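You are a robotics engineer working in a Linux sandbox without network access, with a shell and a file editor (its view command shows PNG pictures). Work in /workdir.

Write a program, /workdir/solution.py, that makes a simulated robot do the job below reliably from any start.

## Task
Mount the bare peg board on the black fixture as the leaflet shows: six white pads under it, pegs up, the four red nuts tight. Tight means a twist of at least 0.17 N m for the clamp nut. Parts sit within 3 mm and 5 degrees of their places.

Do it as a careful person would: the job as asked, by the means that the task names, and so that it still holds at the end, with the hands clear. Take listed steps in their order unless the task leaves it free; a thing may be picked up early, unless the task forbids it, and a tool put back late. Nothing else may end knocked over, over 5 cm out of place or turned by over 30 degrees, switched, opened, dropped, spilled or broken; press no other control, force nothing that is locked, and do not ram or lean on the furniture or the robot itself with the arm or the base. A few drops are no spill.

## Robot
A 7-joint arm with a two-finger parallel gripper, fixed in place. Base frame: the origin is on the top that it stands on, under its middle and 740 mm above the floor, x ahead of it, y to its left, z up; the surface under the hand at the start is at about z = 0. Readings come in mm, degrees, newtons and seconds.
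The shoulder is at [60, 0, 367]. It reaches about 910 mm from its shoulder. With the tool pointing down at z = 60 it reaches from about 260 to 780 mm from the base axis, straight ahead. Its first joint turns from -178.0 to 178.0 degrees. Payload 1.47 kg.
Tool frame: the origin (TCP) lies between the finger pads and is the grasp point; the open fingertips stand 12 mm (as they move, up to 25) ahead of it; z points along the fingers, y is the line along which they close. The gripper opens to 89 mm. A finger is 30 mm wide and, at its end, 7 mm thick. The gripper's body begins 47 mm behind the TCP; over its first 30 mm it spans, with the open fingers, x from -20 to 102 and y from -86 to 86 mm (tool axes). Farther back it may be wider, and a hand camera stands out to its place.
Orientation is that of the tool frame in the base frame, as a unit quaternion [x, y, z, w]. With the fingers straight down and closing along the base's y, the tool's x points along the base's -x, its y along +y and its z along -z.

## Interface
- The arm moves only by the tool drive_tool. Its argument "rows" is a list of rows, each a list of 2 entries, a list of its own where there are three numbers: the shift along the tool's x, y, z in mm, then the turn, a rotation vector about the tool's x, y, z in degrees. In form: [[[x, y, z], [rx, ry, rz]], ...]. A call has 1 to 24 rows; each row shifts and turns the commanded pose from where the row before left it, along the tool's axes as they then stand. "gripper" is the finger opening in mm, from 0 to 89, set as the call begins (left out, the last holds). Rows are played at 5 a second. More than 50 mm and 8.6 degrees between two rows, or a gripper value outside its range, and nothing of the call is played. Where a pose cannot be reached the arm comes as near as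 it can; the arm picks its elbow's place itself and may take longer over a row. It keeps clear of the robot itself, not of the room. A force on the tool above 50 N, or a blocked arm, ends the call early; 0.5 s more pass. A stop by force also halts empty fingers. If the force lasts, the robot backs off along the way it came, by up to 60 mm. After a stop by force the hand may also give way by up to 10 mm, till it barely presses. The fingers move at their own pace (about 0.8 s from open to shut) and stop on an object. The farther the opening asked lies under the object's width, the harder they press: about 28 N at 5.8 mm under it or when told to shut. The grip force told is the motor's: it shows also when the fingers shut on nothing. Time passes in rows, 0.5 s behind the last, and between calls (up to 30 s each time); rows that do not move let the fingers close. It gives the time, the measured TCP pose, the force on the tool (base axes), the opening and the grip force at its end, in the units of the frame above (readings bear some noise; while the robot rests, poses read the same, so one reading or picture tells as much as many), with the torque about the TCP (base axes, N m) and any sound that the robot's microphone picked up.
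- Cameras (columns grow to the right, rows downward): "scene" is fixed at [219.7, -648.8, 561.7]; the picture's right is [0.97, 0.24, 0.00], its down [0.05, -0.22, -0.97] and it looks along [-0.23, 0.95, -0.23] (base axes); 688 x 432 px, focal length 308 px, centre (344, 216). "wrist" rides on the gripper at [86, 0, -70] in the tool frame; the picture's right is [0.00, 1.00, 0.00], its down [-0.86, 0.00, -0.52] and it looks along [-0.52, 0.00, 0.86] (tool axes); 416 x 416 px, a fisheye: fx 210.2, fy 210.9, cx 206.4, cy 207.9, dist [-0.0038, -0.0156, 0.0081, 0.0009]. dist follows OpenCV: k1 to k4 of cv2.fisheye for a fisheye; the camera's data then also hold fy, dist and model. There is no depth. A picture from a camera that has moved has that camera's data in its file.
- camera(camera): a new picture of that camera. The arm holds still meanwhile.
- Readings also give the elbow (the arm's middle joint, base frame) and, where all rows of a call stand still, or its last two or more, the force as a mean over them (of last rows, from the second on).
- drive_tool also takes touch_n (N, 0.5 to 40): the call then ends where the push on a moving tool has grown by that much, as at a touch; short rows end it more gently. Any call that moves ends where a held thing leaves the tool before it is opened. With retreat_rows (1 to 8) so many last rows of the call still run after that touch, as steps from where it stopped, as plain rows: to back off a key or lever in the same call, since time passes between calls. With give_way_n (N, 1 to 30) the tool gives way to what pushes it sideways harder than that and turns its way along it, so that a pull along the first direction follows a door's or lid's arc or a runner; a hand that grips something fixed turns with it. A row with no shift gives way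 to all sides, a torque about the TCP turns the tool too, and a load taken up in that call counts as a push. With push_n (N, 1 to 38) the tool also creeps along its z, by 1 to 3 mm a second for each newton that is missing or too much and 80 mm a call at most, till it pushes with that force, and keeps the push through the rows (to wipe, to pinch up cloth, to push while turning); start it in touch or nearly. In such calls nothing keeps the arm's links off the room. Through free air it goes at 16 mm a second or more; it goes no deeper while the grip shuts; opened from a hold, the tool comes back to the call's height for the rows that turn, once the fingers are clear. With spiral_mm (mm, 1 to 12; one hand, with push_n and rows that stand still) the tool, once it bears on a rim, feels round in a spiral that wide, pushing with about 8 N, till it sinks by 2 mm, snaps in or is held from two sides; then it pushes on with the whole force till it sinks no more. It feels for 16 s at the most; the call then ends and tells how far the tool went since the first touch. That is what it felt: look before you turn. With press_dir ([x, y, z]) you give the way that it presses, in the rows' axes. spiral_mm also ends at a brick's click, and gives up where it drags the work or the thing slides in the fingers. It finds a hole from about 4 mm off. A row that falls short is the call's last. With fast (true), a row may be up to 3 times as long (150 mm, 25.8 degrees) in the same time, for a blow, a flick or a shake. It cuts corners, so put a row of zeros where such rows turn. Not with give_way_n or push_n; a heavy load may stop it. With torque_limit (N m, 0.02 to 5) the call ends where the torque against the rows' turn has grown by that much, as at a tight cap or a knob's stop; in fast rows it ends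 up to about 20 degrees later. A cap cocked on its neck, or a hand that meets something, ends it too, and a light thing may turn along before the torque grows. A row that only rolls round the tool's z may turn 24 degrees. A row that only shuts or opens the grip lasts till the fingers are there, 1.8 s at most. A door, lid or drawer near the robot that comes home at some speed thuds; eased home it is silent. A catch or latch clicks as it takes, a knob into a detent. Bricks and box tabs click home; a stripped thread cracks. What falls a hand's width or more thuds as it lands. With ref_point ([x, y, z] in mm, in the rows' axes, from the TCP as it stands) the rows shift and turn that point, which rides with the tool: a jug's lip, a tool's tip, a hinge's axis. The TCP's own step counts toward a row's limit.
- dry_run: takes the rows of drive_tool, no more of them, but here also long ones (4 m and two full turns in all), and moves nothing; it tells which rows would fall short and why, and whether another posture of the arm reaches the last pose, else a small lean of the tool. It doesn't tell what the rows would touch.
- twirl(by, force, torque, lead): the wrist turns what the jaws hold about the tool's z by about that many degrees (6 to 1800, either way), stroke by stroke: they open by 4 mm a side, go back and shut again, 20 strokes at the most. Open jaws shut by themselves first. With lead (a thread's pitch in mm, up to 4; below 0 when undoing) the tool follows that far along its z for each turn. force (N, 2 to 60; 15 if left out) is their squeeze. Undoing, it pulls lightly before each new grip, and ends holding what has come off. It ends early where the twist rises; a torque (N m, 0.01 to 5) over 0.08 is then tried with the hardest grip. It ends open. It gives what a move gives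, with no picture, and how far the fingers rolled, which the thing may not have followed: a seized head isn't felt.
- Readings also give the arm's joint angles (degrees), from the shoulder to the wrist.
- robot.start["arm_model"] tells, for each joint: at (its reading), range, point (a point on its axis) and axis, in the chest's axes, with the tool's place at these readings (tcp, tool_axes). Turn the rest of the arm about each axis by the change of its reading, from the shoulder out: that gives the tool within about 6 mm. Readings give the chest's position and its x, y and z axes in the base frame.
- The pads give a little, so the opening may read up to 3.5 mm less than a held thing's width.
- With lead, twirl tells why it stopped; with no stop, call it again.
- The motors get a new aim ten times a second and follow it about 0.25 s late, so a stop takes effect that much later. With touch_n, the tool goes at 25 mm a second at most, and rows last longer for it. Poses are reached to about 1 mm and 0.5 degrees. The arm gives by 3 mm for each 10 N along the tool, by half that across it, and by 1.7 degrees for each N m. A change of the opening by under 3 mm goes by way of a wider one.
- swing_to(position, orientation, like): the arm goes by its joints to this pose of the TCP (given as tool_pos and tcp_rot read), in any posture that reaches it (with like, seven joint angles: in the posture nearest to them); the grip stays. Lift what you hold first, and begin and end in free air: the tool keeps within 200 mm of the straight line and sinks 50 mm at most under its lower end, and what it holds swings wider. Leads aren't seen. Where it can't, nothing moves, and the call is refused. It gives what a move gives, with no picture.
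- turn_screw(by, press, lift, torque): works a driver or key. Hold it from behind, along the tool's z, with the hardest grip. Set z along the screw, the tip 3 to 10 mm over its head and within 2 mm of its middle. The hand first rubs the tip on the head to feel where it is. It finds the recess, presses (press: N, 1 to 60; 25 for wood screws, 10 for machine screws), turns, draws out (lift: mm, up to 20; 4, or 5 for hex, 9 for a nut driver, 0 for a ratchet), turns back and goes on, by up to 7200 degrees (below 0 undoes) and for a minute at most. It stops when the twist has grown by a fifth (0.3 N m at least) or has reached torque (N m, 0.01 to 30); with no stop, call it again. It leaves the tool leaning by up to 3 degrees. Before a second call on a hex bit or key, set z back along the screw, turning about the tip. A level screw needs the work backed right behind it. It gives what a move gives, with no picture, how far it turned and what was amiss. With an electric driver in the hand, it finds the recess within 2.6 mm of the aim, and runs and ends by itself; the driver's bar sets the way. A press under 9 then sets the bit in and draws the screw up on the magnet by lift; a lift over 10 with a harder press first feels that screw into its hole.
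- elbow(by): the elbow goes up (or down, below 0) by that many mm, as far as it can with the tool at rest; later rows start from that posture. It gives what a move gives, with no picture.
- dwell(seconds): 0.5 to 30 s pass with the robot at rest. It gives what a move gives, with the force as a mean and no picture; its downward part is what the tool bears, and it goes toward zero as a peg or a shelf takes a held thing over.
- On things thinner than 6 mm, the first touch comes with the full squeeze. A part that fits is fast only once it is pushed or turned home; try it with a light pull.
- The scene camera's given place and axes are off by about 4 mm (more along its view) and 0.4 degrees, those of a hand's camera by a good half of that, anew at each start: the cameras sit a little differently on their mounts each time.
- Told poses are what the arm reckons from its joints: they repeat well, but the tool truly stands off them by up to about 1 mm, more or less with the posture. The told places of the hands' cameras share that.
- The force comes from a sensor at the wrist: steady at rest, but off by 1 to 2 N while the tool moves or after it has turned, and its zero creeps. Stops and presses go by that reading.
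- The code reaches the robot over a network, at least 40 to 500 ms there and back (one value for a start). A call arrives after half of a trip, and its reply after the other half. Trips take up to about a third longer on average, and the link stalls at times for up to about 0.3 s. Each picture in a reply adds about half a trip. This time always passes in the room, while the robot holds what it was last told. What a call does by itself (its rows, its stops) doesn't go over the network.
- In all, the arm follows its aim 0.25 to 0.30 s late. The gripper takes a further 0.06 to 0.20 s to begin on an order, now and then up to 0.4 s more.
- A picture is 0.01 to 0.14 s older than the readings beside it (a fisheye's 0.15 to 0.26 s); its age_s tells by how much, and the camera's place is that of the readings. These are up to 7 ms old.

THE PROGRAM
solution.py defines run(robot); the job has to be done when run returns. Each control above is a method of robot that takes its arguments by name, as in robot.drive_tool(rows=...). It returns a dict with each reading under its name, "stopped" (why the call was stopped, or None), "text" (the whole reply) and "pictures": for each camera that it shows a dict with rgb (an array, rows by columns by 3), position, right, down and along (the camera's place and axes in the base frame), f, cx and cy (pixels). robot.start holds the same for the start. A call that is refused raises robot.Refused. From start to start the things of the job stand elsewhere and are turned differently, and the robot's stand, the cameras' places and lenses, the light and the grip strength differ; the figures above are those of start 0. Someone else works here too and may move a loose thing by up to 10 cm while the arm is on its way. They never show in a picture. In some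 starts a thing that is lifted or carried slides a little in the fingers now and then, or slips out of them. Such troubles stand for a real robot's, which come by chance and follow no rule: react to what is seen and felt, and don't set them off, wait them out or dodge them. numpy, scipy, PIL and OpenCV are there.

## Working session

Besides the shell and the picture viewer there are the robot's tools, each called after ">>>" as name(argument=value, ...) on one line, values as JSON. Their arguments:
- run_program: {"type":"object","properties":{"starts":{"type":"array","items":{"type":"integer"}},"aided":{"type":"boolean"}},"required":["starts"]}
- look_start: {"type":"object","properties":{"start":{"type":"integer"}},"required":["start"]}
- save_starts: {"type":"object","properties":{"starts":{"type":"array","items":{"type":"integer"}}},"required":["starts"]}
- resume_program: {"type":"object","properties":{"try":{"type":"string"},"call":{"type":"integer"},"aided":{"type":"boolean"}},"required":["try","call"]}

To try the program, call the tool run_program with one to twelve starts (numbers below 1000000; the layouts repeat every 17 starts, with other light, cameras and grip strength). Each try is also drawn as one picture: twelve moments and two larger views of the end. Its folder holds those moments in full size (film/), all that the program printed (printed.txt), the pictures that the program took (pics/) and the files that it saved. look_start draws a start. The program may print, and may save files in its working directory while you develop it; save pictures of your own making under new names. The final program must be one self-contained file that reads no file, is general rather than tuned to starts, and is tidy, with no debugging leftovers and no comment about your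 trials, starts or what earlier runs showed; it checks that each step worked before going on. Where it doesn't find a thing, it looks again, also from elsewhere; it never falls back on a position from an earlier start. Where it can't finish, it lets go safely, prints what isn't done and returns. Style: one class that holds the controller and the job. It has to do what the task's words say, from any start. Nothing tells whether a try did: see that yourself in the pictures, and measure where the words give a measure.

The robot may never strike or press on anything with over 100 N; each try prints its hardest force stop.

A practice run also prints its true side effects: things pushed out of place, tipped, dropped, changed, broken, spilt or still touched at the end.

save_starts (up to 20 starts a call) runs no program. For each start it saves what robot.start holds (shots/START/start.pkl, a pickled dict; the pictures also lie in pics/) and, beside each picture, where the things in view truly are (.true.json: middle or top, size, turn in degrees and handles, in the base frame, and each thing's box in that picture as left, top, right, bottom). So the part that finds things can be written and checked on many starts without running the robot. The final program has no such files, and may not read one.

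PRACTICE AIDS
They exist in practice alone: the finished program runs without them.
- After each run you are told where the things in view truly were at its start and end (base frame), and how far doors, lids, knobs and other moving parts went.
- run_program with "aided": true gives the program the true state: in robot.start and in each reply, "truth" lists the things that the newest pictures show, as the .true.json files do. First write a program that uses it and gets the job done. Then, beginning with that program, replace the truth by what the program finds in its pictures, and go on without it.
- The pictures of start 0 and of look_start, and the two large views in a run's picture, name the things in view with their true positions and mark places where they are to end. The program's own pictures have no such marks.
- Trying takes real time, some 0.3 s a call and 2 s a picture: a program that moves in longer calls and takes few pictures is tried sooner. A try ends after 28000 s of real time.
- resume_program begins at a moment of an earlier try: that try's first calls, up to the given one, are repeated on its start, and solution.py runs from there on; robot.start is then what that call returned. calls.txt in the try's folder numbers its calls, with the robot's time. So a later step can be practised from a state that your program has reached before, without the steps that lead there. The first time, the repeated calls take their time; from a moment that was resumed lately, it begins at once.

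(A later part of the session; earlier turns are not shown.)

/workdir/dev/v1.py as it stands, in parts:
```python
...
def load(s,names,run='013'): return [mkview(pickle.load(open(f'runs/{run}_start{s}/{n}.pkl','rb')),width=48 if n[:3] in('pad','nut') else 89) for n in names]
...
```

```bash
cd /workdir; cut -c1-170 runs/014_start15/printed.txt | sed -n 190,448p | grep -v "drive 2  t" | cut -c1-150
```

```text
    #183 camera
<look view n(578,361) n(281,207) p(483,240,12) p(539,240,12) n(423,134) p(276,393) p(475,63) n(555,116)
    #184 drive 2 {'gripper': 45.0} t=267.1 p=[474.8, 63.3, 71.2] w=45.1 g=0.1 F=[0.0, -0.1, 0.1] j=[0, 23, 8, 139, -9, 19, 4]   
>close_on pad@[475.1  63.    0. ] [475.1  63.   26.7  11.6   0.    0. ] 45.0
    #188 drive 17 {'touch_n': 5} t=274.3 p=[475.6, 63.5, 27.2] w=45.1 g=0.1 F=[0.0, 0.3, 0.1] j=[2, 31, 5, 136, -11, 13, 5]   
    #189 drive 5 {'gripper': 0} t=276.4 p=[475.5, 63.6, 27.2] w=30.7 g=28.0 F=[-0.1, 0.1, 0.0] j=[2, 31, 5, 136, -11, 13, 5]   
<close_on True 
<pick True 
    #191 drive 8  t=278.8 p=[426.0, 183.5, 75.7] w=30.7 g=28.3 F=[-0.1, 0.1, 0.1] j=[13, 21, 12, 141, -14, 19, 7]   
    #193 camera
<held_offset [-0.5  1.3 -0. ] 
    #197 drive 24 {'touch_n': 6} t=286.6 p=[427.5, 185.2, 54.0] w=30.7 g=27.9 F=[-0.5, 0.2, 0.6] j=[15, 25, 10, 140, -16, 16, 9] stopped in row 15: th
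    #198 drive 14 {'touch_n': 12} t=288.3 p=[427.5, 185.2, 54.0] w=30.7 g=28.4 F=[0.0, -0.2, 0.7] j=[15, 25, 10, 140, -16, 16, 9] stopped in row 5: th
    #199 drive 5  t=289.9 p=[427.4, 185.8, 75.8] w=30.7 g=27.7 F=[0.1, -0.2, -0.5] j=[13, 21, 12, 140, -14, 19, 7]   
>set_aside
    #201 drive 8  t=292.3 p=[474.1, 62.9, 45.2] w=30.7 g=28.0 F=[0.2, -0.4, -0.4] j=[2, 27, 5, 138, -10, 14, 5]   
    #202 drive 17 {'touch_n': 3} t=296.0 p=[474.6, 62.4, 27.2] w=30.7 g=27.9 F=[-0.1, 0.0, 0.5] j=[3, 31, 4, 137, -11, 12, 5] stopped in row 15: the f
    #203 drive 5 {'gripper': 45.0} t=298.2 p=[473.3, 62.7, 27.1] w=45.1 g=0.0 F=[-0.2, 0.2, 0.1] j=[3, 31, 4, 137, -11, 12, 5]   
    #204 drive 4  t=299.7 p=[473.2, 63.0, 62.4] w=45.1 g=0.1 F=[0.1, 0.2, -0.2] j=[1, 24, 6, 139, -9, 17, 4]   
    #206 camera
<look view n(578,361) n(281,207) p(483,240,12) p(539,240,12) n(423,134) p(276,393) p(474,62) n(555,116)
<set_aside True 
>pick pad
    #208 drive 2 {'gripper': 45.0} t=302.9 p=[474.8, 61.7, 71.9] w=45.1 g=0.2 F=[0.1, 0.1, -0.2] j=[0, 23, 7, 139, -8, 19, 3]   
    #210 camera
<look view n(578,361) n(281,207) p(483,240,12) p(539,240,12) n(423,134) p(276,393) p(474,62) n(555,116)
    #211 drive 2 {'gripper': 45.0} t=305.4 p=[474.6, 61.7, 71.7] w=45.1 g=0.0 F=[-0.1, 0.2, -0.1] j=[0, 23, 7, 139, -8, 19, 3]   
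>close_on pad@[474.1  62.2   0. ] [474.1  62.2  26.7  11.6   0.    0. ] 45.0
    #215 drive 17 {'touch_n': 5} t=312.7 p=[473.7, 62.2, 25.9] w=45.1 g=0.0 F=[-0.3, 0.3, 0.1] j=[2, 31, 4, 137, -10, 12, 5]   
    #216 drive 5 {'gripper': 0} t=314.8 p=[473.7, 62.2, 25.9] w=30.7 g=27.8 F=[0.3, 0.2, 0.1] j=[3, 31, 4, 137, -11, 13, 6]   
<close_on True 
<pick True 
    #218 drive 9  t=317.4 p=[426.9, 184.2, 74.6] w=30.7 g=28.5 F=[0.1, 0.5, 0.1] j=[13, 22, 12, 140, -13, 19, 6]   
    #220 camera
<held_offset [-0.5  1.5  0. ] 
    #223 drive 24 {'touch_n': 6} t=326.2 p=[426.2, 184.0, 37.9] w=30.7 g=27.8 F=[0.5, 0.0, 0.8] j=[16, 28, 8, 139, -16, 14, 9] stopped in row 24: the 
    #224 drive 5 {'gripper': 43.0} t=328.2 p=[426.1, 184.3, 37.8] w=43.2 g=0.0 F=[0.1, 0.0, 0.1] j=[16, 28, 8, 139, -16, 14, 9]   
    #225 drive 4  t=329.7 p=[425.9, 184.1, 72.8] w=43.2 g=0.1 F=[0.0, 0.1, 0.0] j=[13, 22, 12, 141, -13, 19, 6]   
>thread_on pad (-84, 56) 12 [ 30.1  90.1 150.1 210.1 270.1 330.1] 0
>pick pad
    #227 drive 13 {'gripper': 45.0} t=333.6 p=[275.7, 393.0, 71.4] w=45.1 g=0.2 F=[0.4, -0.1, -0.3] j=[30, 30, 28, 131, -33, 26, -24]   
    #229 camera
<look view n(578,361) n(281,207) p(483,240,12) p(539,240,12) n(423,134) n(555,116) p(276,393)
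    #230 drive 2 {'gripper': 45.0} t=336.1 p=[274.9, 392.8, 71.4] w=45.1 g=0.0 F=[0.6, 0.0, -0.1] j=[30, 30, 28, 131, -33, 26, -23]   
>close_on pad@[275.8 392.9   0. ] [275.8 392.9  26.7 108.7   0.    0. ] 45.0
    #233 drive 16 {'touch_n': 5} t=342.1 p=[276.6, 393.2, 26.5] w=45.1 g=0.0 F=[0.0, 0.1, 0.1] j=[35, 37, 22, 128, -39, 21, -19]   
    #234 drive 5 {'gripper': 0} t=344.2 p=[276.1, 393.1, 26.5] w=30.7 g=28.2 F=[0.2, 0.2, 0.2] j=[35, 37, 22, 128, -39, 21, -19]   
<close_on True 
<pick True 
    #236 drive 24  t=349.8 p=[427.1, 295.9, 75.3] w=30.7 g=28.2 F=[-0.2, 0.1, 0.0] j=[26, 29, 12, 127, -14, 26, 18]   
    #238 camera
<held_offset [ 1.  1. -0.] 
    #241 drive 24 {'touch_n': 6} t=356.7 p=[425.8, 296.0, 53.3] w=30.7 g=28.0 F=[0.1, -0.5, 0.5] j=[27, 32, 10, 127, -15, 22, 20] stopped in row 15: t
    #242 drive 14 {'touch_n': 12} t=358.4 p=[425.9, 296.1, 53.3] w=30.7 g=28.2 F=[-0.2, -0.4, 0.6] j=[27, 32, 10, 127, -15, 22, 20] stopped in row 6: 
    #243 drive 5  t=360.1 p=[425.0, 295.6, 75.0] w=30.7 g=27.9 F=[0.0, -0.1, -0.4] j=[26, 28, 12, 128, -14, 24, 19]   
>set_aside
    #245 drive 8  t=362.4 p=[313.6, 301.9, 50.0] w=0.0 g=22.8 F=[0.0, 0.3, -0.4] j=[36, 25, 11, 143, -21, 13, 25] stopped in row 8: the held thing lef
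  travel FAILED [314.  302.9  44.5  41.1   0.4   0. ]
<set_aside False 
>pick pad
    #247 drive 8 {'gripper': 45.0} t=365.1 p=[468.6, 231.4, 85.1] w=45.6 g=0.1 F=[0.1, 0.2, -0.1] j=[34, 26, -10, 144, -27, -13, 23]   
    #249 camera
<look view n(281,207) n(423,134) n(555,116) p(483,240,12) p(539,240,12) n(578,361)
    #250 drive 2 {'gripper': 45.0} t=368.0 p=[468.2, 231.4, 84.0] w=45.6 g=0.0 F=[0.3, -0.3, -0.4] j=[33, 26, -9, 144, -27, -12, 23]   
>close_on pad@[483.1 240.1  12. ] [482.7 239.8  42.5  30.1  22.    0. ] 45.0
    #251 drive 16 {'touch_n': 5} t=371.9 p=[482.7, 240.2, 42.4] w=45.6 g=0.1 F=[-0.4, -0.2, 0.2] j=[34, 36, -10, 138, -25, -17, 22]   
    #252 drive 5 {'gripper': 0} t=373.9 p=[482.5, 240.1, 42.3] w=30.7 g=28.1 F=[-0.3, 0.3, -0.1] j=[34, 36, -10, 138, -25, -17, 22]   
<close_on True 
<pick True 
>set_aside
    #254 drive 13  t=377.4 p=[472.9, 62.8, 48.0] w=30.7 g=28.1 F=[-0.3, -0.2, 0.2] j=[21, 32, -18, 151, -23, -26, 22]   
    #255 drive 17 {'touch_n': 3} t=380.9 p=[473.5, 63.2, 30.4] w=30.7 g=27.7 F=[0.3, 0.2, 0.1] j=[23, 36, -19, 150, -24, -29, 24] stopped in row 15: t
    #256 drive 5 {'gripper': 45.0} t=382.8 p=[473.6, 63.2, 30.4] w=44.8 g=0.1 F=[0.1, 0.1, 0.1] j=[23, 36, -19, 150, -24, -29, 24]   
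    #257 drive 4  t=384.2 p=[460.4, 61.2, 62.4] w=44.8 g=0.1 F=[0.4, 0.1, -0.2] j=[24, 28, -20, 155, -25, -25, 23]   
    #259 camera
<look view n(281,207) n(423,134) p(539,240,12) n(578,361) p(474,63) n(555,116)
<set_aside True 
>pick pad
    #261 drive 5 {'gripper': 45.0} t=387.8 p=[473.6, 62.8, 72.2] w=44.8 g=0.0 F=[-0.4, 0.4, 0.1] j=[-15, 24, 20, 138, -24, 21, 17]   
    #263 camera
<look view n(281,207) n(423,134) p(539,240,12) n(578,361) p(474,63) n(555,116)
    #264 drive 2 {'gripper': 45.0} t=390.4 p=[473.7, 62.9, 72.2] w=44.8 g=0.1 F=[0.0, 0.5, -0.2] j=[-15, 24, 20, 138, -24, 21, 17]   
>close_on pad@[473.9  63.    0. ] [473.9  63.   26.7   9.1   0.    0. ] 45.0
    #265 drive 17 {'touch_n': 5} t=394.4 p=[473.5, 62.8, 26.6] w=44.8 g=0.1 F=[0.0, 0.0, 0.0] j=[-10, 32, 14, 136, -29, 14, 21]   
    #266 drive 5 {'gripper': 0} t=396.5 p=[473.4, 62.8, 26.8] w=30.7 g=27.9 F=[-0.3, -0.1, 0.2] j=[-10, 32, 14, 136, -29, 14, 21]   
<close_on True 
<pick True 
    #268 drive 13  t=399.9 p=[427.1, 296.5, 75.2] w=30.7 g=28.2 F=[-0.5, 0.2, -0.2] j=[10, 32, 27, 126, -30, 29, 30]   
    #270 camera
<held_offset [ 0.  1. -0.] 
    #272 drive 24 {'touch_n': 6} t=407.5 p=[426.7, 296.3, 36.8] w=30.7 g=28.1 F=[0.3, -0.7, 2.1] j=[14, 37, 22, 124, -34, 24, 33]   
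    #274 drive 8  t=410.6 p=[425.5, 296.0, 72.9] w=30.7 g=27.5 F=[0.0, 0.2, -0.3] j=[10, 32, 26, 126, -30, 28, 30]   
>set_aside
    #276 drive 7  t=412.9 p=[313.6, 302.7, 43.8] w=30.7 g=27.9 F=[0.3, 0.3, 0.3] j=[19, 29, 24, 140, -41, 18, 40]   
    #277 drive 16 {'touch_n': 3} t=414.8 p=[313.9, 303.2, 38.9] w=30.7 g=27.9 F=[-0.1, -0.2, 0.0] j=[20, 30, 23, 140, -42, 17, 40] stopped in row 6: t
    #278 drive 5 {'gripper': 45.0} t=416.9 p=[313.9, 303.2, 38.8] w=45.1 g=0.0 F=[-0.1, 0.0, -0.1] j=[20, 30, 23, 140, -42, 17, 40]   
    #279 drive 4  t=418.3 p=[313.7, 302.7, 73.4] w=45.1 g=0.1 F=[0.1, -0.2, -0.4] j=[14, 24, 31, 142, -35, 21, 34]   
    #281 camera
<look view n(281,207) n(423,134) p(539,240,12) n(578,361) n(555,116)
<set_aside True 
>pick pad
    #283 drive 7 {'gripper': 45.0} t=421.9 p=[524.0, 230.6, 84.9] w=45.1 g=0.0 F=[0.0, -0.5, -0.2] j=[16, 31, 2, 130, -51, -5, 38]   
    #285 camera
<look view n(281,207) n(423,134) n(555,116) p(539,240,12) n(578,361)
    #286 drive 2 {'gripper': 45.0} t=424.6 p=[525.3, 231.7, 84.9] w=45.1 g=0.0 F=[0.1, -0.7, -0.3] j=[14, 31, 4, 130, -51, -4, 37]   
>close_on pad@[539.2 239.8  12. ] [538.8 239.6  42.5  31.3  22.    0. ] 45.0
    #290 drive 16 {'touch_n': 5} t=431.7 p=[538.9, 239.6, 42.9] w=45.1 g=0.1 F=[-0.2, 0.3, 0.0] j=[21, 40, -3, 124, -50, -9, 39]   
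    #291 drive 5 {'gripper': 0} t=433.8 p=[538.9, 239.6, 43.1] w=30.7 g=27.7 F=[-0.1, 0.1, 0.6] j=[21, 40, -3, 124, -50, -9, 39]   
<close_on True 
<pick True 
>set_aside
    #293 drive 13  t=437.2 p=[473.3, 63.4, 48.1] w=30.7 g=28.1 F=[0.2, 0.4, -0.1] j=[28, 35, -29, 148, -42, -29, 36]   
    #294 drive 17 {'touch_n': 3} t=440.9 p=[473.5, 63.0, 31.2] w=30.7 g=27.7 F=[0.1, 0.1, 0.4] j=[29, 39, -29, 147, -39, -32, 35] stopped in row 15: t
    #295 drive 5 {'gripper': 45.0} t=442.9 p=[473.5, 63.0, 31.1] w=44.8 g=0.1 F=[0.1, 0.3, -0.1] j=[29, 39, -29, 147, -39, -32, 35]   
    #296 drive 4  t=444.5 p=[459.7, 60.2, 63.5] w=44.8 g=0.0 F=[0.1, 0.2, -0.3] j=[29, 30, -31, 152, -42, -28, 34]   
    #298 camera
<look view n(281,207) n(423,134) n(578,361) p(474,63) n(555,116)
<set_aside True 
>pick pad
    #300 drive 5 {'gripper': 45.0} t=447.8 p=[475.3, 62.5, 72.0] w=44.8 g=0.1 F=[-0.1, 0.4, -0.1] j=[-27, 27, 31, 137, -36, 23, 22]   
    #302 camera
<look view n(281,207) n(423,134) n(578,361) p(474,63) n(555,116)
    #303 drive 2 {'gripper': 45.0} t=450.3 p=[474.4, 62.6, 72.0] w=44.8 g=0.0 F=[-0.2, 0.3, -0.3] j=[-27, 27, 31, 137, -36, 24, 21]   
>close_on pad@[474.2  62.7   0. ] [474.2  62.7  26.7  13.5   0.    0. ] 45.0
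    #304 drive 17 {'touch_n': 5} t=454.4 p=[474.0, 62.9, 27.6] w=44.8 g=0.2 F=[0.3, -0.4, 0.2] j=[-20, 34, 23, 134, -43, 19, 27]   
    #305 drive 5 {'gripper': 0} t=456.6 p=[474.0, 62.9, 27.7] w=30.7 g=27.3 F=[0.2, -0.5, 0.4] j=[-20, 34, 23, 134, -43, 19, 27]   
<close_on True 
<pick True 
    #307 drive 13  t=460.1 p=[426.4, 295.6, 76.2] w=30.7 g=27.7 F=[0.2, -0.1, -0.3] j=[0, 35, 37, 126, -41, 32, 38]   
    #309 camera
<held_offset [-0.2  1.   0. ] 
    #313 drive 24 {'touch_n': 6} t=468.2 p=[426.5, 296.4, 54.4] w=30.7 g=27.9 F=[0.3, -0.3, 0.6] j=[2, 38, 34, 124, -43, 29, 39] stopped in row 16: th
    #314 drive 14 {'touch_n': 12} t=469.9 p=[426.4, 296.3, 54.4] w=30.7 g=28.1 F=[0.3, -0.3, 0.7] j=[2, 38, 34, 124, -43, 29, 39] stopped in row 5: th
    #315 drive 5  t=471.5 p=[426.4, 295.7, 75.9] w=30.7 g=28.0 F=[-0.2, -0.1, -0.1] j=[0, 35, 37, 126, -40, 31, 36]   
>set_aside
    #317 drive 8  t=473.9 p=[316.7, 307.5, 55.4] w=30.7 g=28.1 F=[-0.1, -1.1, 23.0] j=[9, 30, 34, 139, -49, 22, 45]   
  travel FAILED [314.  302.6  45.7  41.2   0.    0.6]
    #319 drive 5  t=475.7 p=[314.6, 304.9, 49.9] w=30.7 g=28.2 F=[0.0, 1.7, 31.8] j=[7, 32, 35, 139, -54, 21, 39]   
    #320 drive 20 {'touch_n': 3} t=476.9 p=[314.7, 305.2, 50.2] w=30.7 g=28.0 F=[-0.4, 0.1, 1.7] j=[7, 32, 35, 139, -54, 21, 39] stopped in row 3: the
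    #321 drive 5 {'gripper': 45.0} t=478.9 p=[314.7, 305.0, 49.7] w=44.8 g=0.0 F=[0.0, -0.1, 0.0] j=[7, 32, 35, 139, -54, 21, 39]   
    #322 drive 4  t=480.4 p=[314.3, 304.2, 84.5] w=44.8 g=0.1 F=[-0.1, 0.0, 0.0] j=[0, 26, 44, 142, -44, 24, 32]   
    #324 camera
<look view n(281,207) n(423,134) n(578,361) n(555,116)
<set_aside True 
>pick pad
>search pad [314.3 304.4   0. ]
    #326 drive 4 {'gripper': 89} t=483.8 p=[267.6, 246.9, 146.3] w=88.8 g=0.0 F=[-0.3, -0.1, -0.6] j=[-71, 19, 109, 164, -52, 20, 36]   
    #328 camera
<look view n(423,134) n(578,361) n(555,116) p(62,396) n(281,207)
<pick False 
>pick pad
>unwind
    #329 drive 7  t=487.9 p=[511.2, 239.3, 199.8] w=88.8 g=0.1 F=[-0.3, 0.0, -0.4] j=[-27, 32, 61, 116, -36, 53, 25]   
    #330 drive 5  t=489.5 p=[511.0, 239.4, 345.9] w=88.8 g=0.2 F=[0.0, 0.1, -0.3] j=[-38, 21, 75, 104, -22, 71, 16]   
    #331 swing 0  t=491.8 p=[447.1, 205.8, 345.6] w=88.8 g=0.2 F=[0.0, -0.1, -0.2] j=[27, -14, 1, 131, 0, 52, 0]   
    #333 drive 14 {'gripper': 45.0} t=495.4 p=[61.2, 395.5, 71.1] w=44.8 g=0.1 F=[0.3, 0.2, -0.1] j=[66, 22, 20, 143, -24, 18, 20]   
    #335 camera
<look view n(423,134) n(578,361) n(555,116) p(62,396) n(281,207)
<pick False 
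>pick pad
    #337 drive 7 {'gripper': 45.0} t=499.2 p=[61.7, 395.5, 72.2] w=44.8 g=0.1 F=[0.4, 0.0, -0.3] j=[57, 23, 28, 142, -32, 20, -14]   
    #339 camera
<look view n(423,134) n(578,361) n(555,116) p(62,396) n(281,207)
<pick False 
>pick pad
>search pad [ 61.7 395.4   0. ]
    #341 drive 5 {'gripper': 89} t=502.5 p=[127.8, 317.4, 146.2] w=88.8 g=0.0 F=[0.4, 0.1, -0.4] j=[30, -12, 52, 162, 42, 21, -71]   
    #343 camera
<look view n(423,134) n(578,361) n(555,116) n(281,207) p(71,357)
<pick False 
>pick pad
    #345 drive 5 {'gripper': 45.0} t=506.4 p=[71.2, 357.5, 72.2] w=44.8 g=0.2 F=[0.2, 0.0, -0.1] j=[51, 19, 30, 150, -36, 16, 22]   
    #347 camera
<look view n(423,134) n(578,361) n(555,116) n(281,207) p(71,357)
<pick False 
>pick pad
    #349 drive 10 {'gripper': 45.0} t=510.6 p=[70.4, 357.0, 71.2] w=44.8 g=0.1 F=[-0.1, 0.0, -0.1] j=[64, 17, 20, 151, -22, 14, 71]   
    #351 camera
<look view n(423,134) n(578,361) n(555,116) n(281,207) p(71,357)
<pick False 
>pick pad
>search pad [ 70.4 356.9   0. ]
    #353 drive 5 {'gripper': 89} t=513.8 p=[47.6, 291.6, 146.6] w=88.8 g=0.0 F=[0.2, 0.3, 0.2] j=[73, -16, 25, 171, -1, 16, 44]   
    #355 camera
<look view n(423,134) n(578,361) n(555,116) n(281,207) p(71,357)
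<pick False 
>pick pad
    #357 drive 7 {'gripper': 45.0} t=518.1 p=[71.9, 357.0, 71.4] w=45.1 g=0.1 F=[-0.1, -0.1, -0.2] j=[66, 17, 18, 151, -22, 14, 12]   
    #359 camera
<look view n(423,134) n(578,361) n(555,116) n(281,207) p(71,357)
<pick False 
>pick pad
    #361 drive 10 {'gripper': 45.0} t=522.3 p=[71.0, 356.8, 71.3] w=45.1 g=0.1 F=[0.2, 0.2, 0.2] j=[79, 16, 7, 151, -8, 14, 62]   
    #363 camera
<look view n(423,134) n(578,361) n(555,116) n(281,207) p(71,357) p(66,380)
<pick False 
>pick pad
    #365 drive 6 {'gripper': 45.0} t=525.8 p=[65.6, 380.7, 71.7] w=45.1 g=0.0 F=[0.2, 0.1, -0.3] j=[76, 19, 11, 146, -13, 16, 37]   
    #367 camera
<look view n(423,134) n(578,361) n(555,116) n(281,207) p(66,380)
<pick False 
>pick pad
    #369 drive 10 {'gripper': 45.0} t=530.1 p=[65.7, 380.4, 71.8] w=45.1 g=0.1 F=[0.5, 0.4, 0.1] j=[62, 20, 22, 146, -27, 17, -13]   
    #371 camera
<look view n(423,134) n(578,361) n(555,116) n(281,207) p(66,380)
<pick False 
>pick pad
>search pad [ 65.7 380.4   0. ]
    #373 drive 4 {'gripper': 89} t=533.3 p=[125.1, 304.8, 145.8] w=88.3 g=0.1 F=[0.4, 0.0, -0.3] j=[39, -13, 43, 165, 43, 21, -72]   
    #375 camera
<look view n(423,134) n(578,361) n(555,116) n(281,207) p(71,357)
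<pick False 
>pick pad
    #377 drive 5 {'gripper': 45.0} t=537.2 p=[70.1, 357.1, 71.8] w=45.1 g=0.0 F=[0.1, 0.1, 0.0] j=[56, 18, 26, 150, -31, 16, 19]   
    #379 camera
<look view n(423,134) n(578,361) n(555,116) n(281,207) p(71,357)
<pick False 
>pick pad
    #381 drive 10 {'gripper': 45.0} t=541.5 p=[70.8, 356.9, 71.5] w=45.1 g=0.0 F=[-0.2, 0.1, 0.3] j=[69, 16, 16, 151, -18, 14, 69]   
    #383 camera
<look view n(423,134) n(578,361) n(555,116) n(281,207) p(71,357)
<pick False 
>pick pad
>search pad [ 70.8 357.    0. ]
    #385 drive 5 {'gripper': 89} t=544.7 p=[48.0, 290.4, 146.2] w=88.8 g=0.0 F=[0.3, 0.0, -0.1] j=[78, -16, 19, 172, -6, 16, 47]   
    #387 camera
<look view n(423,134) n(578,361) n(555,116) n(281,207) p(71,357)
<pick False 
>pick pad
    #389 drive 7 {'gripper': 45.0} t=549.0 p=[71.2, 357.2, 71.0] w=44.8 g=0.0 F=[0.2, 0.0, -0.2] j=[71, 16, 14, 151, -16, 14, 9]   
    #391 camera
<look view n(423,134) n(578,361) n(555,116) n(281,207) p(71,357)
<pick False 
Not done: the six pads, the board, the four nuts, the last check (no pad could be gripped).
>leave
    #393 drive 13 {'gripper': 89} t=553.7 p=[510.1, 240.8, 202.4] w=88.8 g=0.1 F=[-0.4, 0.1, 0.0] j=[37, 17, -9, 118, 4, 46, -3]   
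real seconds 557
```

```bash
cd /workdir; python - <<'E'
import pickle, numpy as np
np.set_printoptions(precision=2, suppress=True, linewidth=200)
L=pickle.load(open('runs/014_start15/log.pkl','rb'))
for t in L[0][2]['truth']: print(t)
for k in (56,73,94,121,139,166):
    n,kw,o=L[k]
    print(k,n,L[k-1][2]['tool_pos'], L[k-1][2]['tcp_rot'])
    for t in o.get('truth',[]):
        if 'pad' in str(t.get('name')) or 'fix' in str(t.get('name')): print('   ',{a:b for a,b in t.items() if a!='box'})
E
```

```text
{'name': 'spacer pad', 'centre': [479.0, 101.0, 7.0], 'size': [31.0, 36.0, 14.0], 'yaw': -96.0, 'tilt': 0, 'foot_top_z': [0.0, 14.0]}
{'name': 'spacer pad', 'centre': [364.0, 279.0, 7.0], 'size': [31.0, 36.0, 14.0], 'yaw': 97.0, 'tilt': 0, 'foot_top_z': [0.0, 14.0]}
{'name': 'spacer pad', 'centre': [381.0, -2.0, 7.0], 'size': [31.0, 36.0, 14.0], 'yaw': -136.0, 'tilt': 0, 'foot_top_z': [0.0, 14.0]}
{'name': 'spacer pad', 'centre': [283.0, 260.0, 7.0], 'size': [31.0, 36.0, 14.0], 'yaw': 61.0, 'tilt': 0, 'foot_top_z': [0.0, 14.0]}
{'name': 'spacer pad', 'centre': [380.0, 70.0, 7.0], 'size': [31.0, 36.0, 14.0], 'yaw': -12.0, 'tilt': 0, 'foot_top_z': [0.0, 14.0]}
{'name': 'spacer pad', 'centre': [275.0, 393.0, 7.0], 'size': [31.0, 36.0, 14.0], 'yaw': -101.0, 'tilt': 0, 'foot_top_z': [0.0, 14.0]}
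{'name': 'bare peg board', 'centre': [785.0, 240.0, 47.0], 'size': [223.0, 167.0, 7.0], 'yaw': 0.0, 'tilt': 0, 'foot_top_z': [43.0, 50.0]}
{'name': 'clamp nut', 'centre': [422.0, 135.0, 8.0], 'size': [25.0, 25.0, 16.0], 'yaw': 90.0, 'tilt': 0, 'foot_top_z': [0.0, 16.0]}
{'name': 'clamp nut', 'centre': [280.0, 207.0, 8.0], 'size': [25.0, 25.0, 16.0], 'yaw': -100.0, 'tilt': 0, 'foot_top_z': [0.0, 16.0]}
{'name': 'clamp nut', 'centre': [577.0, 361.0, 8.0], 'size': [25.0, 25.0, 16.0], 'yaw': 126.0, 'tilt': 0, 'foot_top_z': [0.0, 16.0]}
{'name': 'clamp nut', 'centre': [554.0, 117.0, 8.0], 'size': [25.0, 25.0, 16.0], 'yaw': -71.0, 'tilt': 0, 'foot_top_z': [0.0, 16.0]}
{'name': 'fixture leaflet', 'centre': [572.0, 499.0, 133.0], 'size': [420.0, 193.0, 265.0], 'yaw': 1.0, 'tilt': 0, 'foot_top_z': [0.0, 265.0]}
56 camera [538.8, 239.5, 60.7] [0.966, 0.257, 0.0, -0.001]
    {'name': 'spacer pad', 'centre': [538.0, 239.0, 41.0], 'size': [31.0, 36.0, 14.0], 'yaw': -60.0, 'tilt': 0, 'foot_top_z': [34.0, 48.0]}
    {'name': 'spacer pad', 'centre': [364.0, 279.0, 7.0], 'size': [31.0, 36.0, 14.0], 'yaw': 97.0, 'tilt': 0, 'foot_top_z': [0.0, 14.0]}
    {'name': 'spacer pad', 'centre': [381.0, -2.0, 7.0], 'size': [31.0, 36.0, 14.0], 'yaw': -136.0, 'tilt': 0, 'foot_top_z': [0.0, 14.0]}
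    {'name': 'spacer pad', 'centre': [283.0, 260.0, 7.0], 'size': [31.0, 36.0, 14.0], 'yaw': 61.0, 'tilt': 0, 'foot_top_z': [0.0, 14.0]}
    {'name': 'spacer pad', 'centre': [380.0, 70.0, 7.0], 'size': [31.0, 36.0, 14.0], 'yaw': -12.0, 'tilt': 0, 'foot_top_z': [0.0, 14.0]}
    {'name': 'spacer pad', 'centre': [275.0, 393.0, 7.0], 'size': [31.0, 36.0, 14.0], 'yaw': -101.0, 'tilt': 0, 'foot_top_z': [0.0, 14.0]}
    {'name': 'fixture leaflet', 'centre': [572.0, 499.0, 133.0], 'size': [420.0, 193.0, 265.0], 'yaw': 1.0, 'tilt': 0, 'foot_top_z': [0.0, 265.0]}
73 camera [482.9, 239.4, 60.1] [0.965, 0.261, 0.0, 0.001]
    {'name': 'spacer pad', 'centre': [538.0, 240.0, 19.0], 'size': [31.0, 36.0, 14.0], 'yaw': -59.0, 'tilt': 0, 'foot_top_z': [12.0, 26.0]}
    {'name': 'spacer pad', 'centre': [364.0, 279.0, 7.0], 'size': [31.0, 36.0, 14.0], 'yaw': 97.0, 'tilt': 0, 'foot_top_z': [0.0, 14.0]}
    {'name': 'spacer pad', 'centre': [381.0, -2.0, 7.0], 'size': [31.0, 36.0, 14.0], 'yaw': -136.0, 'tilt': 0, 'foot_top_z': [0.0, 14.0]}
    {'name': 'spacer pad', 'centre': [283.0, 260.0, 7.0], 'size': [31.0, 36.0, 14.0], 'yaw': 61.0, 'tilt': 0, 'foot_top_z': [0.0, 14.0]}
    {'name': 'spacer pad', 'centre': [483.0, 240.0, 40.0], 'size': [31.0, 36.0, 14.0], 'yaw': 0.0, 'tilt': 0, 'foot_top_z': [33.0, 47.0]}
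    {'name': 'spacer pad', 'centre': [275.0, 393.0, 7.0], 'size': [31.0, 36.0, 14.0], 'yaw': -101.0, 'tilt': 0, 'foot_top_z': [0.0, 14.0]}
    {'name': 'fixture leaflet', 'centre': [572.0, 499.0, 133.0], 'size': [420.0, 193.0, 265.0], 'yaw': 1.0, 'tilt': 0, 'foot_top_z': [0.0, 265.0]}
94 camera [595.5, 295.2, 74.9] [0.966, 0.258, 0.0, -0.001]
    {'name': 'spacer pad', 'centre': [538.0, 240.0, 19.0], 'size': [31.0, 36.0, 14.0], 'yaw': -59.0, 'tilt': 0, 'foot_top_z': [12.0, 26.0]}
    {'name': 'spacer pad', 'centre': [595.0, 295.0, 55.0], 'size': [31.0, 36.0, 14.0], 'yaw': 120.0, 'tilt': 0, 'foot_top_z': [48.0, 62.0]}
    {'name': 'spacer pad', 'centre': [381.0, -2.0, 7.0], 'size': [31.0, 36.0, 14.0], 'yaw': -136.0, 'tilt': 0, 'foot_top_z': [0.0, 14.0]}
    {'name': 'spacer pad', 'centre': [283.0, 260.0, 7.0], 'size': [31.0, 36.0, 14.0], 'yaw': 61.0, 'tilt': 0, 'foot_top_z': [0.0, 14.0]}
    {'name': 'spacer pad', 'centre': [482.0, 240.0, 19.0], 'size': [31.0, 36.0, 14.0], 'yaw': 0.0, 'tilt': 0, 'foot_top_z': [12.0, 26.0]}
    {'name': 'spacer pad', 'centre': [275.0, 393.0, 7.0], 'size': [31.0, 36.0, 14.0], 'yaw': -101.0, 'tilt': 0, 'foot_top_z': [0.0, 14.0]}
    {'name': 'fixture leaflet', 'centre': [572.0, 499.0, 133.0], 'size': [420.0, 193.0, 265.0], 'yaw': 1.0, 'tilt': 0, 'foot_top_z': [0.0, 265.0]}
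121 camera [594.6, 296.0, 75.3] [0.966, 0.26, 0.001, 0.001]
    {'name': 'spacer pad', 'centre': [538.0, 240.0, 19.0], 'size': [31.0, 36.0, 14.0], 'yaw': -59.0, 'tilt': 0, 'foot_top_z': [12.0, 26.0]}
    {'name': 'spacer pad', 'centre': [593.0, 295.0, 55.0], 'size': [31.0, 36.0, 14.0], 'yaw': 120.0, 'tilt': 1, 'foot_top_z': [48.0, 62.0]}
    {'name': 'spacer pad', 'centre': [381.0, -2.0, 7.0], 'size': [31.0, 36.0, 14.0], 'yaw': -136.0, 'tilt': 0, 'foot_top_z': [0.0, 14.0]}
    {'name': 'spacer pad', 'centre': [283.0, 260.0, 7.0], 'size': [31.0, 36.0, 14.0], 'yaw': 61.0, 'tilt': 0, 'foot_top_z': [0.0, 14.0]}
    {'name': 'spacer pad', 'centre': [482.0, 240.0, 19.0], 'size': [31.0, 36.0, 14.0], 'yaw': 0.0, 'tilt': 0, 'foot_top_z': [12.0, 26.0]}
    {'name': 'spacer pad', 'centre': [275.0, 393.0, 7.0], 'size': [31.0, 36.0, 14.0], 'yaw': -101.0, 'tilt': 0, 'foot_top_z': [0.0, 14.0]}
    {'name': 'fixture leaflet', 'centre': [572.0, 499.0, 133.0], 'size': [420.0, 193.0, 265.0], 'yaw': 1.0, 'tilt': 0, 'foot_top_z': [0.0, 265.0]}
139 camera [427.0, 183.3, 75.0] [0.966, 0.259, -0.002, -0.001]
    {'name': 'spacer pad', 'centre': [538.0, 240.0, 19.0], 'size': [31.0, 36.0, 14.0], 'yaw': -59.0, 'tilt': 0, 'foot_top_z': [12.0, 26.0]}
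    {'name': 'spacer pad', 'centre': [594.0, 295.0, 19.0], 'size': [31.0, 36.0, 14.0], 'yaw': 119.0, 'tilt': 0, 'foot_top_z': [12.0, 26.0]}
    {'name': 'spacer pad', 'centre': [381.0, -2.0, 7.0], 'size': [31.0, 36.0, 14.0], 'yaw': -136.0, 'tilt': 0, 'foot_top_z': [0.0, 14.0]}
    {'name': 'spacer pad', 'centre': [425.0, 183.0, 56.0], 'size': [31.0, 36.0, 14.0], 'yaw': 59.0, 'tilt': 0, 'foot_top_z': [49.0, 63.0]}
    {'name': 'spacer pad', 'centre': [482.0, 240.0, 19.0], 'size': [31.0, 36.0, 14.0], 'yaw': 0.0, 'tilt': 0, 'foot_top_z': [12.0, 26.0]}
    {'name': 'spacer pad', 'centre': [275.0, 393.0, 7.0], 'size': [31.0, 36.0, 14.0], 'yaw': -101.0, 'tilt': 0, 'foot_top_z': [0.0, 14.0]}
    {'name': 'fixture leaflet', 'centre': [572.0, 499.0, 133.0], 'size': [420.0, 193.0, 265.0], 'yaw': 1.0, 'tilt': 0, 'foot_top_z': [0.0, 265.0]}
166 camera [426.8, 183.2, 76.0] [0.966, 0.257, -0.002, 0.0]
    {'name': 'spacer pad', 'centre': [538.0, 240.0, 19.0], 'size': [31.0, 36.0, 14.0], 'yaw': -59.0, 'tilt': 0, 'foot_top_z': [12.0, 26.0]}
    {'name': 'spacer pad', 'centre': [594.0, 295.0, 19.0], 'size': [31.0, 36.0, 14.0], 'yaw': 119.0, 'tilt': 0, 'foot_top_z': [12.0, 26.0]}
    {'name': 'spacer pad', 'centre': [381.0, -2.0, 7.0], 'size': [31.0, 36.0, 14.0], 'yaw': -136.0, 'tilt': 0, 'foot_top_z': [0.0, 14.0]}
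    {'name': 'spacer pad', 'centre': [426.0, 183.0, 56.0], 'size': [31.0, 36.0, 14.0], 'yaw': 60.0, 'tilt': 0, 'foot_top_z': [49.0, 63.0]}
    {'name': 'spacer pad', 'centre': [482.0, 240.0, 19.0], 'size': [31.0, 36.0, 14.0], 'yaw': 0.0, 'tilt': 0, 'foot_top_z': [12.0, 26.0]}
    {'name': 'spacer pad', 'centre': [275.0, 393.0, 7.0], 'size': [31.0, 36.0, 14.0], 'yaw': -101.0, 'tilt': 0, 'foot_top_z': [0.0, 14.0]}
    {'name': 'fixture leaflet', 'centre': [572.0, 499.0, 133.0], 'size': [420.0, 193.0, 265.0], 'yaw': 1.0, 'tilt': 0, 'foot_top_z': [0.0, 265.0]}
```

```bash
cd /workdir; python - <<'E'
import pickle, numpy as np
from scipy.spatial.transform import Rotation as R
np.set_printoptions(precision=2, suppress=True, linewidth=200)
L=pickle.load(open('runs/014_start15/log.pkl','rb'))
cp=None
for k,(n,kw,o) in enumerate(L):
    if n=='swing_to':
        cp=np.array(kw['position']); cr=R.from_quat(kw['orientation'])
    elif n=='drive_tool' and cp is not None:
        for s,r in kw['rows']:
            cp=cp+cr.apply(s); cr=cr*R.from_rotvec(r,degrees=True)
    else: continue
    if cp is None: continue
    if o['stopped']:
        cp=np.array(o['tool_pos']); cr=R.from_quat(o['tcp_rot']); print(k,'stop'); 
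        if k>150: break
        continue
    if n=='drive_tool' and len(kw['rows'])==1: continue
    print(k,n,len(kw.get('rows',[])),np.array(o['tool_pos'])-cp,(R.from_quat(o['tcp_rot'])*cr.inv()).as_rotvec(degrees=True))
E
```

```text
2 swing_to 0 [ 0.11  0.15 -0.2 ] [-0.05  0.26  0.19]
3 drive_tool 5 [ 0.21  0.05 -0.1 ] [-0.16  0.23  0.18]
7 drive_tool 19 [-0.33 -0.53 -0.05] [ 0.35  0.   -0.19]
11 drive_tool 24 [-0.12 -0.02  0.2 ] [ 0.04 -0.03  0.07]
12 drive_tool 12 [-0.4  -0.09 -0.38] [ 0.14 -0.02  0.13]
16 drive_tool 7 [-0.11 -0.38  0.41] [-0.04 -0.07 -0.01]
20 drive_tool 13 [-0.65 -0.54  0.29] [-0.19 -0.02 -0.03]
24 drive_tool 9 [-0.18 -0.64 -0.38] [-0.06  0.26 -0.14]
28 drive_tool 5 [-0.35 -0.32  0.41] [ 0.25 -0.02  0.15]
32 drive_tool 10 [-0.06  0.02  0.32] [-0.09  0.1   0.09]
36 drive_tool 12 [-0.05  0.13 -0.19] [ 0.17 -0.21 -0.26]
40 drive_tool 21 [ 0.01 -0.06 -0.83] [-0.27  0.28 -0.05]
44 drive_tool 8 [-0.07 -0.12  0.46] [-0.14  0.19 -0.08]
47 drive_tool 2 [0.54 0.15 0.66] [-0.14  0.19  0.29]
48 drive_tool 2 [-0.14 -0.18 -0.24] [-0.14  0.19 -0.03]
49 drive_tool 2 [0.27 0.49 0.16] [-0.14  0.19 -0.35]
50 drive_tool 2 [-0.22  0.07  0.36] [-0.14  0.19 -0.1 ]
51 drive_tool 17 [-0.66 -0.47 -0.14] [-0.14  0.19  0.15]
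52 drive_tool 5 [-0.56 -0.47  0.06] [-0.14  0.19  0.15]
54 drive_tool 10 [-0.83 -0.02  0.52] [-0.03  0.22  0.  ]
57 drive_tool 2 [-0.61 -0.28  0.62] [ 0.08  0.25 -0.36]
58 drive_tool 2 [-0.17 -0.24  0.52] [ 0.19  0.28 -0.15]
59 drive_tool 2 [ 0.27 -0.2   0.52] [0.3  0.31 0.07]
60 stop
61 drive_tool 5 [ 0.   0.  -0.1] [0. 0. 0.]
62 drive_tool 4 [ 0.22  0.39 -0.5 ] [0. 0. 0.]
64 drive_tool 7 [-0.17 -0.25  0.1 ] [ 0.13 -0.09  0.09]
67 drive_tool 2 [-0.04  0.22  0.3 ] [-0.21 -0.15  0.23]
68 drive_tool 17 [-0.69  0.42  0.5 ] [-0.11 -0.02 -0.19]
69 drive_tool 5 [-0.69  0.42  0.6 ] [-0.11 -0.02 -0.19]
71 drive_tool 14 [-0.07 -0.08 -0.1 ] [-0.22 -0.05  0.03]
74 drive_tool 2 [-0.02 -0.62  0.  ] [-0.33 -0.08  0.24]
75 drive_tool 2 [-0.09 -0.24 -0.  ] [ 0.06 -0.21 -0.15]
76 drive_tool 2 [-0.35 -0.56 -0.2 ] [-0.08 -0.13  0.07]
77 stop
78 drive_tool 5 [0.1 0.  0. ] [ 0. -0. -0.]
79 drive_tool 4 [-0.75 -0.09 -0.5 ] [ 0.03 -0.11 -0.11]
81 drive_tool 3 [-0.15 -0.59  0.14] [-0.   -0.06  0.03]
85 drive_tool 5 [-0.1   0.08 -0.62] [-0.25 -0.18  0.06]
88 drive_tool 2 [-0.22 -0.01 -0.02] [ 0.2  -0.04  0.2 ]
89 drive_tool 17 [-0.8   0.36  0.18] [-0.01 -0.28  0.11]
90 drive_tool 5 [-0.8   0.36  0.28] [-0.01 -0.4   0.11]
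92 drive_tool 13 [-0.24  0.29  0.97] [ 0.1  -0.37 -0.03]
95 drive_tool 2 [0.03 0.73 0.96] [ 0.21 -0.34 -0.18]
96 drive_tool 2 [-0.94  0.16  1.05] [ 0.33 -0.31  0.15]
97 drive_tool 2 [-0.61  0.89  1.06] [-0.07 -0.17  0.  ]
98 stop
99 stop
100 drive_tool 5 [-0.1  0.6  1.1] [ 0.11  0.03 -0.  ]
102 drive_tool 12 [0.19 0.48 0.04] [ 0.18 -0.   -0.08]
103 stop
104 drive_tool 5 [ 0.  -0.1  0. ] [0. 0. 0.]
105 drive_tool 4 [-0.33  0.22  0.  ] [ 0.11  0.12 -0.  ]
109 drive_tool 2 [-0.31 -0.24 -0.1 ] [-0.03  0.34 -0.09]
112 drive_tool 2 [ 0.13  0.38 -0.1 ] [-0.24  0.1  -0.01]
113 drive_tool 2 [-0.93  0.1  -0.4 ] [ 0.12 -0.11  0.07]
114 drive_tool 2 [-0.3   0.42 -0.29] [-0.01  0.11  0.26]
115 drive_tool 2 [-0.76  0.23  0.11] [-0.14  0.33  0.45]
116 drive_tool 17 [-1.39 -0.26  0.6 ] [0.22 0.13 0.07]
117 drive_tool 5 [-1.09 -0.16  1.1 ] [0.22 0.13 0.07]
119 drive_tool 12 [-1.62  0.03  1.  ] [0.11 0.1  0.15]
122 drive_tool 2 [-1.28 -0.46  1.5 ] [-0.    0.07  0.22]
123 drive_tool 2 [-1.53 -0.97  0.6 ] [-0.14  0.15  0.3 ]
124 drive_tool 2 [-1.59 -0.37  0.9 ] [-0.28  0.23  0.38]
125 stop
126 stop
127 drive_tool 5 [0.1 0.1 0. ] [0.11 0.03 0.  ]
128 drive_tool 4 [-0.17 -0.46 -0.1 ] [ 0.2 -0.3 -0. ]
130 drive_tool 9 [-0.08  0.07 -1.06] [-0.02 -0.36  0.01]
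133 drive_tool 2 [-0.05 -0.2  -1.66] [ 0.26 -0.53 -0.06]
134 drive_tool 16 [ 0.57  0.14 -2.06] [ 0.23 -0.41  0.01]
135 drive_tool 5 [ 0.57  0.14 -2.06] [ 0.23 -0.41  0.01]
137 drive_tool 10 [ 0.46 -0.51 -1.34] [ 0.28 -0.16 -0.14]
140 drive_tool 2 [ 0.13  0.05 -1.33] [ 0.34 -0.38 -0.06]
141 drive_tool 2 [-0.11  0.39 -1.34] [ 0.4  -0.61 -0.1 ]
142 drive_tool 2 [ 0.35 -0.07 -1.24] [-0.05 -0.25 -0.13]
143 stop
144 stop
145 drive_tool 5 [-0.6 -0.8  0.2] [ 0. -0. -0.]
147 drive_tool 8 [-0.73 -0.64 -0.3 ] [ 0.16 -0.03  0.15]
148 stop
149 drive_tool 5 [0. 0. 0.] [0. 0. 0.]
150 drive_tool 4 [ 0.53 -0.1  -0.1 ] [-0.  0. -0.]
154 drive_tool 2 [ 0.68 -0.73  0.  ] [-0.23 -0.02  0.03]
157 drive_tool 2 [-0.12 -0.46 -0.3 ] [ 0.14 -0.22 -0.04]
158 drive_tool 2 [ 0.57 -0.49 -0.4 ] [-0.09 -0.24 -0.11]
159 drive_tool 2 [ 0.27 -0.12 -0.3 ] [-0.32 -0.26 -0.19]
160 drive_tool 2 [ 0.36 -0.05 -0.1 ] [0.1  0.13 0.21]
161 drive_tool 17 [0.46 0.4  0.1 ] [0.33 0.15 0.14]
162 drive_tool 5 [0.66 0.4  0.2 ] [-0.1  -0.13  0.14]
164 drive_tool 9 [-0.22  0.3   0.08] [-0.16  0.1  -0.  ]
167 drive_tool 2 [ 0.19 -0.48  0.18] [ 0.26 -0.15  0.21]
168 drive_tool 2 [-0.1  -0.04  0.28] [ 0.04 -0.21  0.07]
169 drive_tool 2 [-0.18  0.3   0.39] [-0.05  0.13 -0.08]
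170 stop
```

```bash
cd /workdir; python - <<'E'
import pickle, numpy as np, cv2
L=pickle.load(open('runs/014_start15/log.pkl','rb'))
ims=[]
for k in (328,335,343,347,363,367,249,281):
    im=L[k][2]['pictures']['wrist']['rgb'].copy()
    cv2.putText(im,str(k),(5,20),0,0.7,(255,0,0),2); ims.append(im)
m=np.vstack([np.hstack(ims[:4]),np.hstack(ims[4:])])
cv2.imwrite('/tmp/m.png',m[...,::-1])
E
cat dev/o4.py; cat dev/o1.py
```

```text
import sys; sys.path.insert(0,'dev')
src=open('dev/prog.py').read()
src=src.replace("body=post(foot, kind.radius, floor, floor + kind.height), failed=[]","body=post(foot, kind.radius, floor, floor + kind.height), failed=[], dbg=[contrast, clarity*100, (sample(view.valid, pixels) > 0.9).mean(), shown.mean(), sample(view.table, pixels)[shown].mean(), length(centre[:2]-middle[:2]), np.median(sample(view.grey,project(view,centre+circle(12)*10)))/view.level, sample(view.table,project(view,middle+circle(24)*(radius+10))).mean()]")
open('dev/prog_dbg.py','w').write(src)
exec(open('dev/o1.py').read().split("if __name__")[0].replace('from prog import','from prog_dbg import'))
rec=[];tiles=[]
for s in [0,2,4,5,6,7,8,9,13,14]:
    j,V,f,hi=setup(s); off=(j.plate.centre-f)[:2]
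    T=[t for t in hi.truth if t['name'] in('spacer pad','clamp nut')]
    img=np.uint8(np.clip(255-(j.clutter<0).sum(0)*10-60*(j.clutter[0]<0),0,255)); img=cv2.cvtColor(img,cv2.COLOR_GRAY2BGR)
    img[distance(j.cells+[0,0,10],j.fittings())<0]=(255,150,0); img[distance(j.cells+[0,0,70],j.fittings())<0]=(150,150,0)
    for p in j.loose: cv2.circle(img,tuple(map(int,j.cell(p.foot))),4,(0,0,255) if p.kind is NUT else (0,180,0),-1)
    for t in T: cv2.circle(img,tuple(map(int,j.cell(np.array(t['centre'])))),7,(255,0,255),1)
    tiles.append(img[::-1])
    for n in [os.path.basename(x)[:-4] for x in sorted(glob.glob(f'runs/013_start{s}/*.pkl'))]:
        if n in('start','scene'): continue
        v=V(n)
        for kind in(PAD,NUT):
            TT=[t for t in v.truth if t['name'].endswith(kind.name)]; used=set()
            for d in j.spot(v,kind):
                e=[length(d.foot[:2]-off-t['centre'][:2]) for t in TT]; k=int(np.argmin(e)) if e else -1
                if k<0 or e[k]>5: print('   FALSE',n,kind.name,d.foot,round(d.range),round(e[k]) if e else None,np.array(d.dbg))
                else: used.add(k); rec.append([kind is PAD,n[:3] in('pad','nut') and d.range<190]+d.dbg)
            for k,t in enumerate(TT):
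                c=np.array(t['centre'],float); rng=length(v.eye-c); ang=np.degrees(np.arccos((v.eye[2]-7)/rng))
                if k not in used and ang<48 and rng<340 and sample(v.valid,project(v,c+circle(4)*20)).min()>0.9 and in_sight(v.eye,c+[0,0,8],j.fittings(),2): print('   miss',n,kind.name,c,round(rng),round(ang))
rec=np.array(rec,float)
for k in(1,0):
    for h in(0,1):
        m=rec[(rec[:,0]==k)&(rec[:,1]==h)][:,2:]; print('pad' if k else 'nut','hover' if h else '',len(m)); print(np.percentile(m,[0,3,10,50,100],axis=0))
cv2.imwrite('dev/a.png',cv2.resize(np.vstack([np.hstack(tiles[:5]),np.hstack(tiles[5:])]),None,fx=1.2,fy=1.2))
import sys,pickle,glob,os,time; sys.path.insert(0,'dev')
import numpy as np, cv2
from prog import *
np.set_printoptions(precision=2,suppress=True,linewidth=200)
def L(s,n): return pickle.load(open(f'runs/013_start{s}/{n}.pkl','rb'))
def setup(s):
    st=L(s,'start'); j=PegBoardJob(Record(start=st))
    b=[t for t in st['truth'] if 'bare' in t['name']][0]; f=np.array(b['centre'])-spin(b['yaw'])@[275,0,0]
    def V(n):
        j.width=48 if n[:3] in('pad','nut') else 89; o=L(s,n); v=j.view_from(o['pictures']['wrist']); v.truth=o['truth']; v.name=n
        if j.tint is not None: j.develop(v)
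        return v
    hi=V('high'); t=time.time()
    sc,c,yaw=dark_rectangles(hi,PLATE,f+[20,-15,0],260,4)[0]
    j.plate=Record(centre=c,yaw=yaw); j.plate=j.fit_plate([hi],(10,4),False)
    j.cells=grid(j.plate.centre*[1,1,0],np.eye(3),(EXTENT,EXTENT),CELL); j.develop(hi); j.chart()
    j.calibrate([hi]); j.review([hi]); t1=time.time()
    t2=time.time()
    cal=[V(f'cal{i}') for i in range(6)]+[V(f'ring{i}') for i in range(3)]
    j.calibrate(cal); j.review([hi]+cal)
    j.view_board=lambda g: j.locate_board(V('brd1'),g,120)
    j.find_board([hi] if s!=13 else [hi,V('cal2'),V('cal4')]); j.review([hi]+cal); t3=time.time()
    print(s,'rect',round(sc,2),'plate',(j.plate.centre-f)[:2],round(wrap(j.plate.yaw-b['yaw'],180),2),'board',j.board.centre-b['centre'],round(wrap(yaw_of(j.board.axes)-b['yaw'],180),1),'t',round(t1-t,1),round(t2-t1,1),round(t3-t2,1),len(j.loose))
    return j,V,f,hi
if __name__=='__main__':
    tiles=[]
    for s in [0,2,4,5,6,7,8,9,13,14]:
        j,V,f,hi=setup(s); off=(j.plate.centre-f)[:2]
        T=[t for t in hi.truth if t['name'] in('spacer pad','clamp nut')]
        img=np.uint8(np.clip(255-(j.clutter<0).sum(0)*12-60*(j.clutter[0]<0),0,255)); img=cv2.cvtColor(img,cv2.COLOR_GRAY2BGR)
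        img[distance(j.cells+[0,0,10],j.fittings())<0]=(255,150,0); img[distance(j.cells+[0,0,70],j.fittings())<0]=(150,150,0)
        for p in j.loose: cv2.circle(img,tuple(map(int,j.cell(p.foot))),4,(0,0,255) if p.kind is NUT else (0,180,0),-1)
        for t in T: cv2.circle(img,tuple(map(int,j.cell(np.array(t['centre'])))),7,(255,0,255),1)
        tiles.append(img[::-1])
        for n in [os.path.basename(x)[:-4] for x in sorted(glob.glob(f'runs/013_start{s}/*.pkl'))]:
            if n in('start','scene'): continue
            v=V(n)
            for kind in(PAD,NUT):
                TT=[t for t in v.truth if t['name'].endswith(kind.name)]; used=set()
                for d in j.spot(v,kind):
                    e=[length(d.foot[:2]-off-t['centre'][:2]) for t in TT]; k=int(np.argmin(e)) if e else -1
                    if k<0 or e[k]>6: print('   FALSE',n,kind.name,d.foot,round(d.range),e[k] if e else None)
                    else: used.add(k)
                for k,t in enumerate(TT):
                    c=np.array(t['centre'],float); rng=length(v.eye-c); ang=np.degrees(np.arccos((v.eye[2]-7)/rng))
                    if k not in used and ang<48 and rng<340 and sample(v.valid,project(v,c+circle(4)*20)).min()>0.9 and in_sight(v.eye,c+[0,0,8],j.fittings(),2): print('   miss',n,kind.name,c,round(rng),round(ang))
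    cv2.imwrite('dev/a.png',cv2.resize(np.vstack([np.hstack(tiles[:5]),np.hstack(tiles[5:])]),None,fx=1.2,fy=1.2))
```

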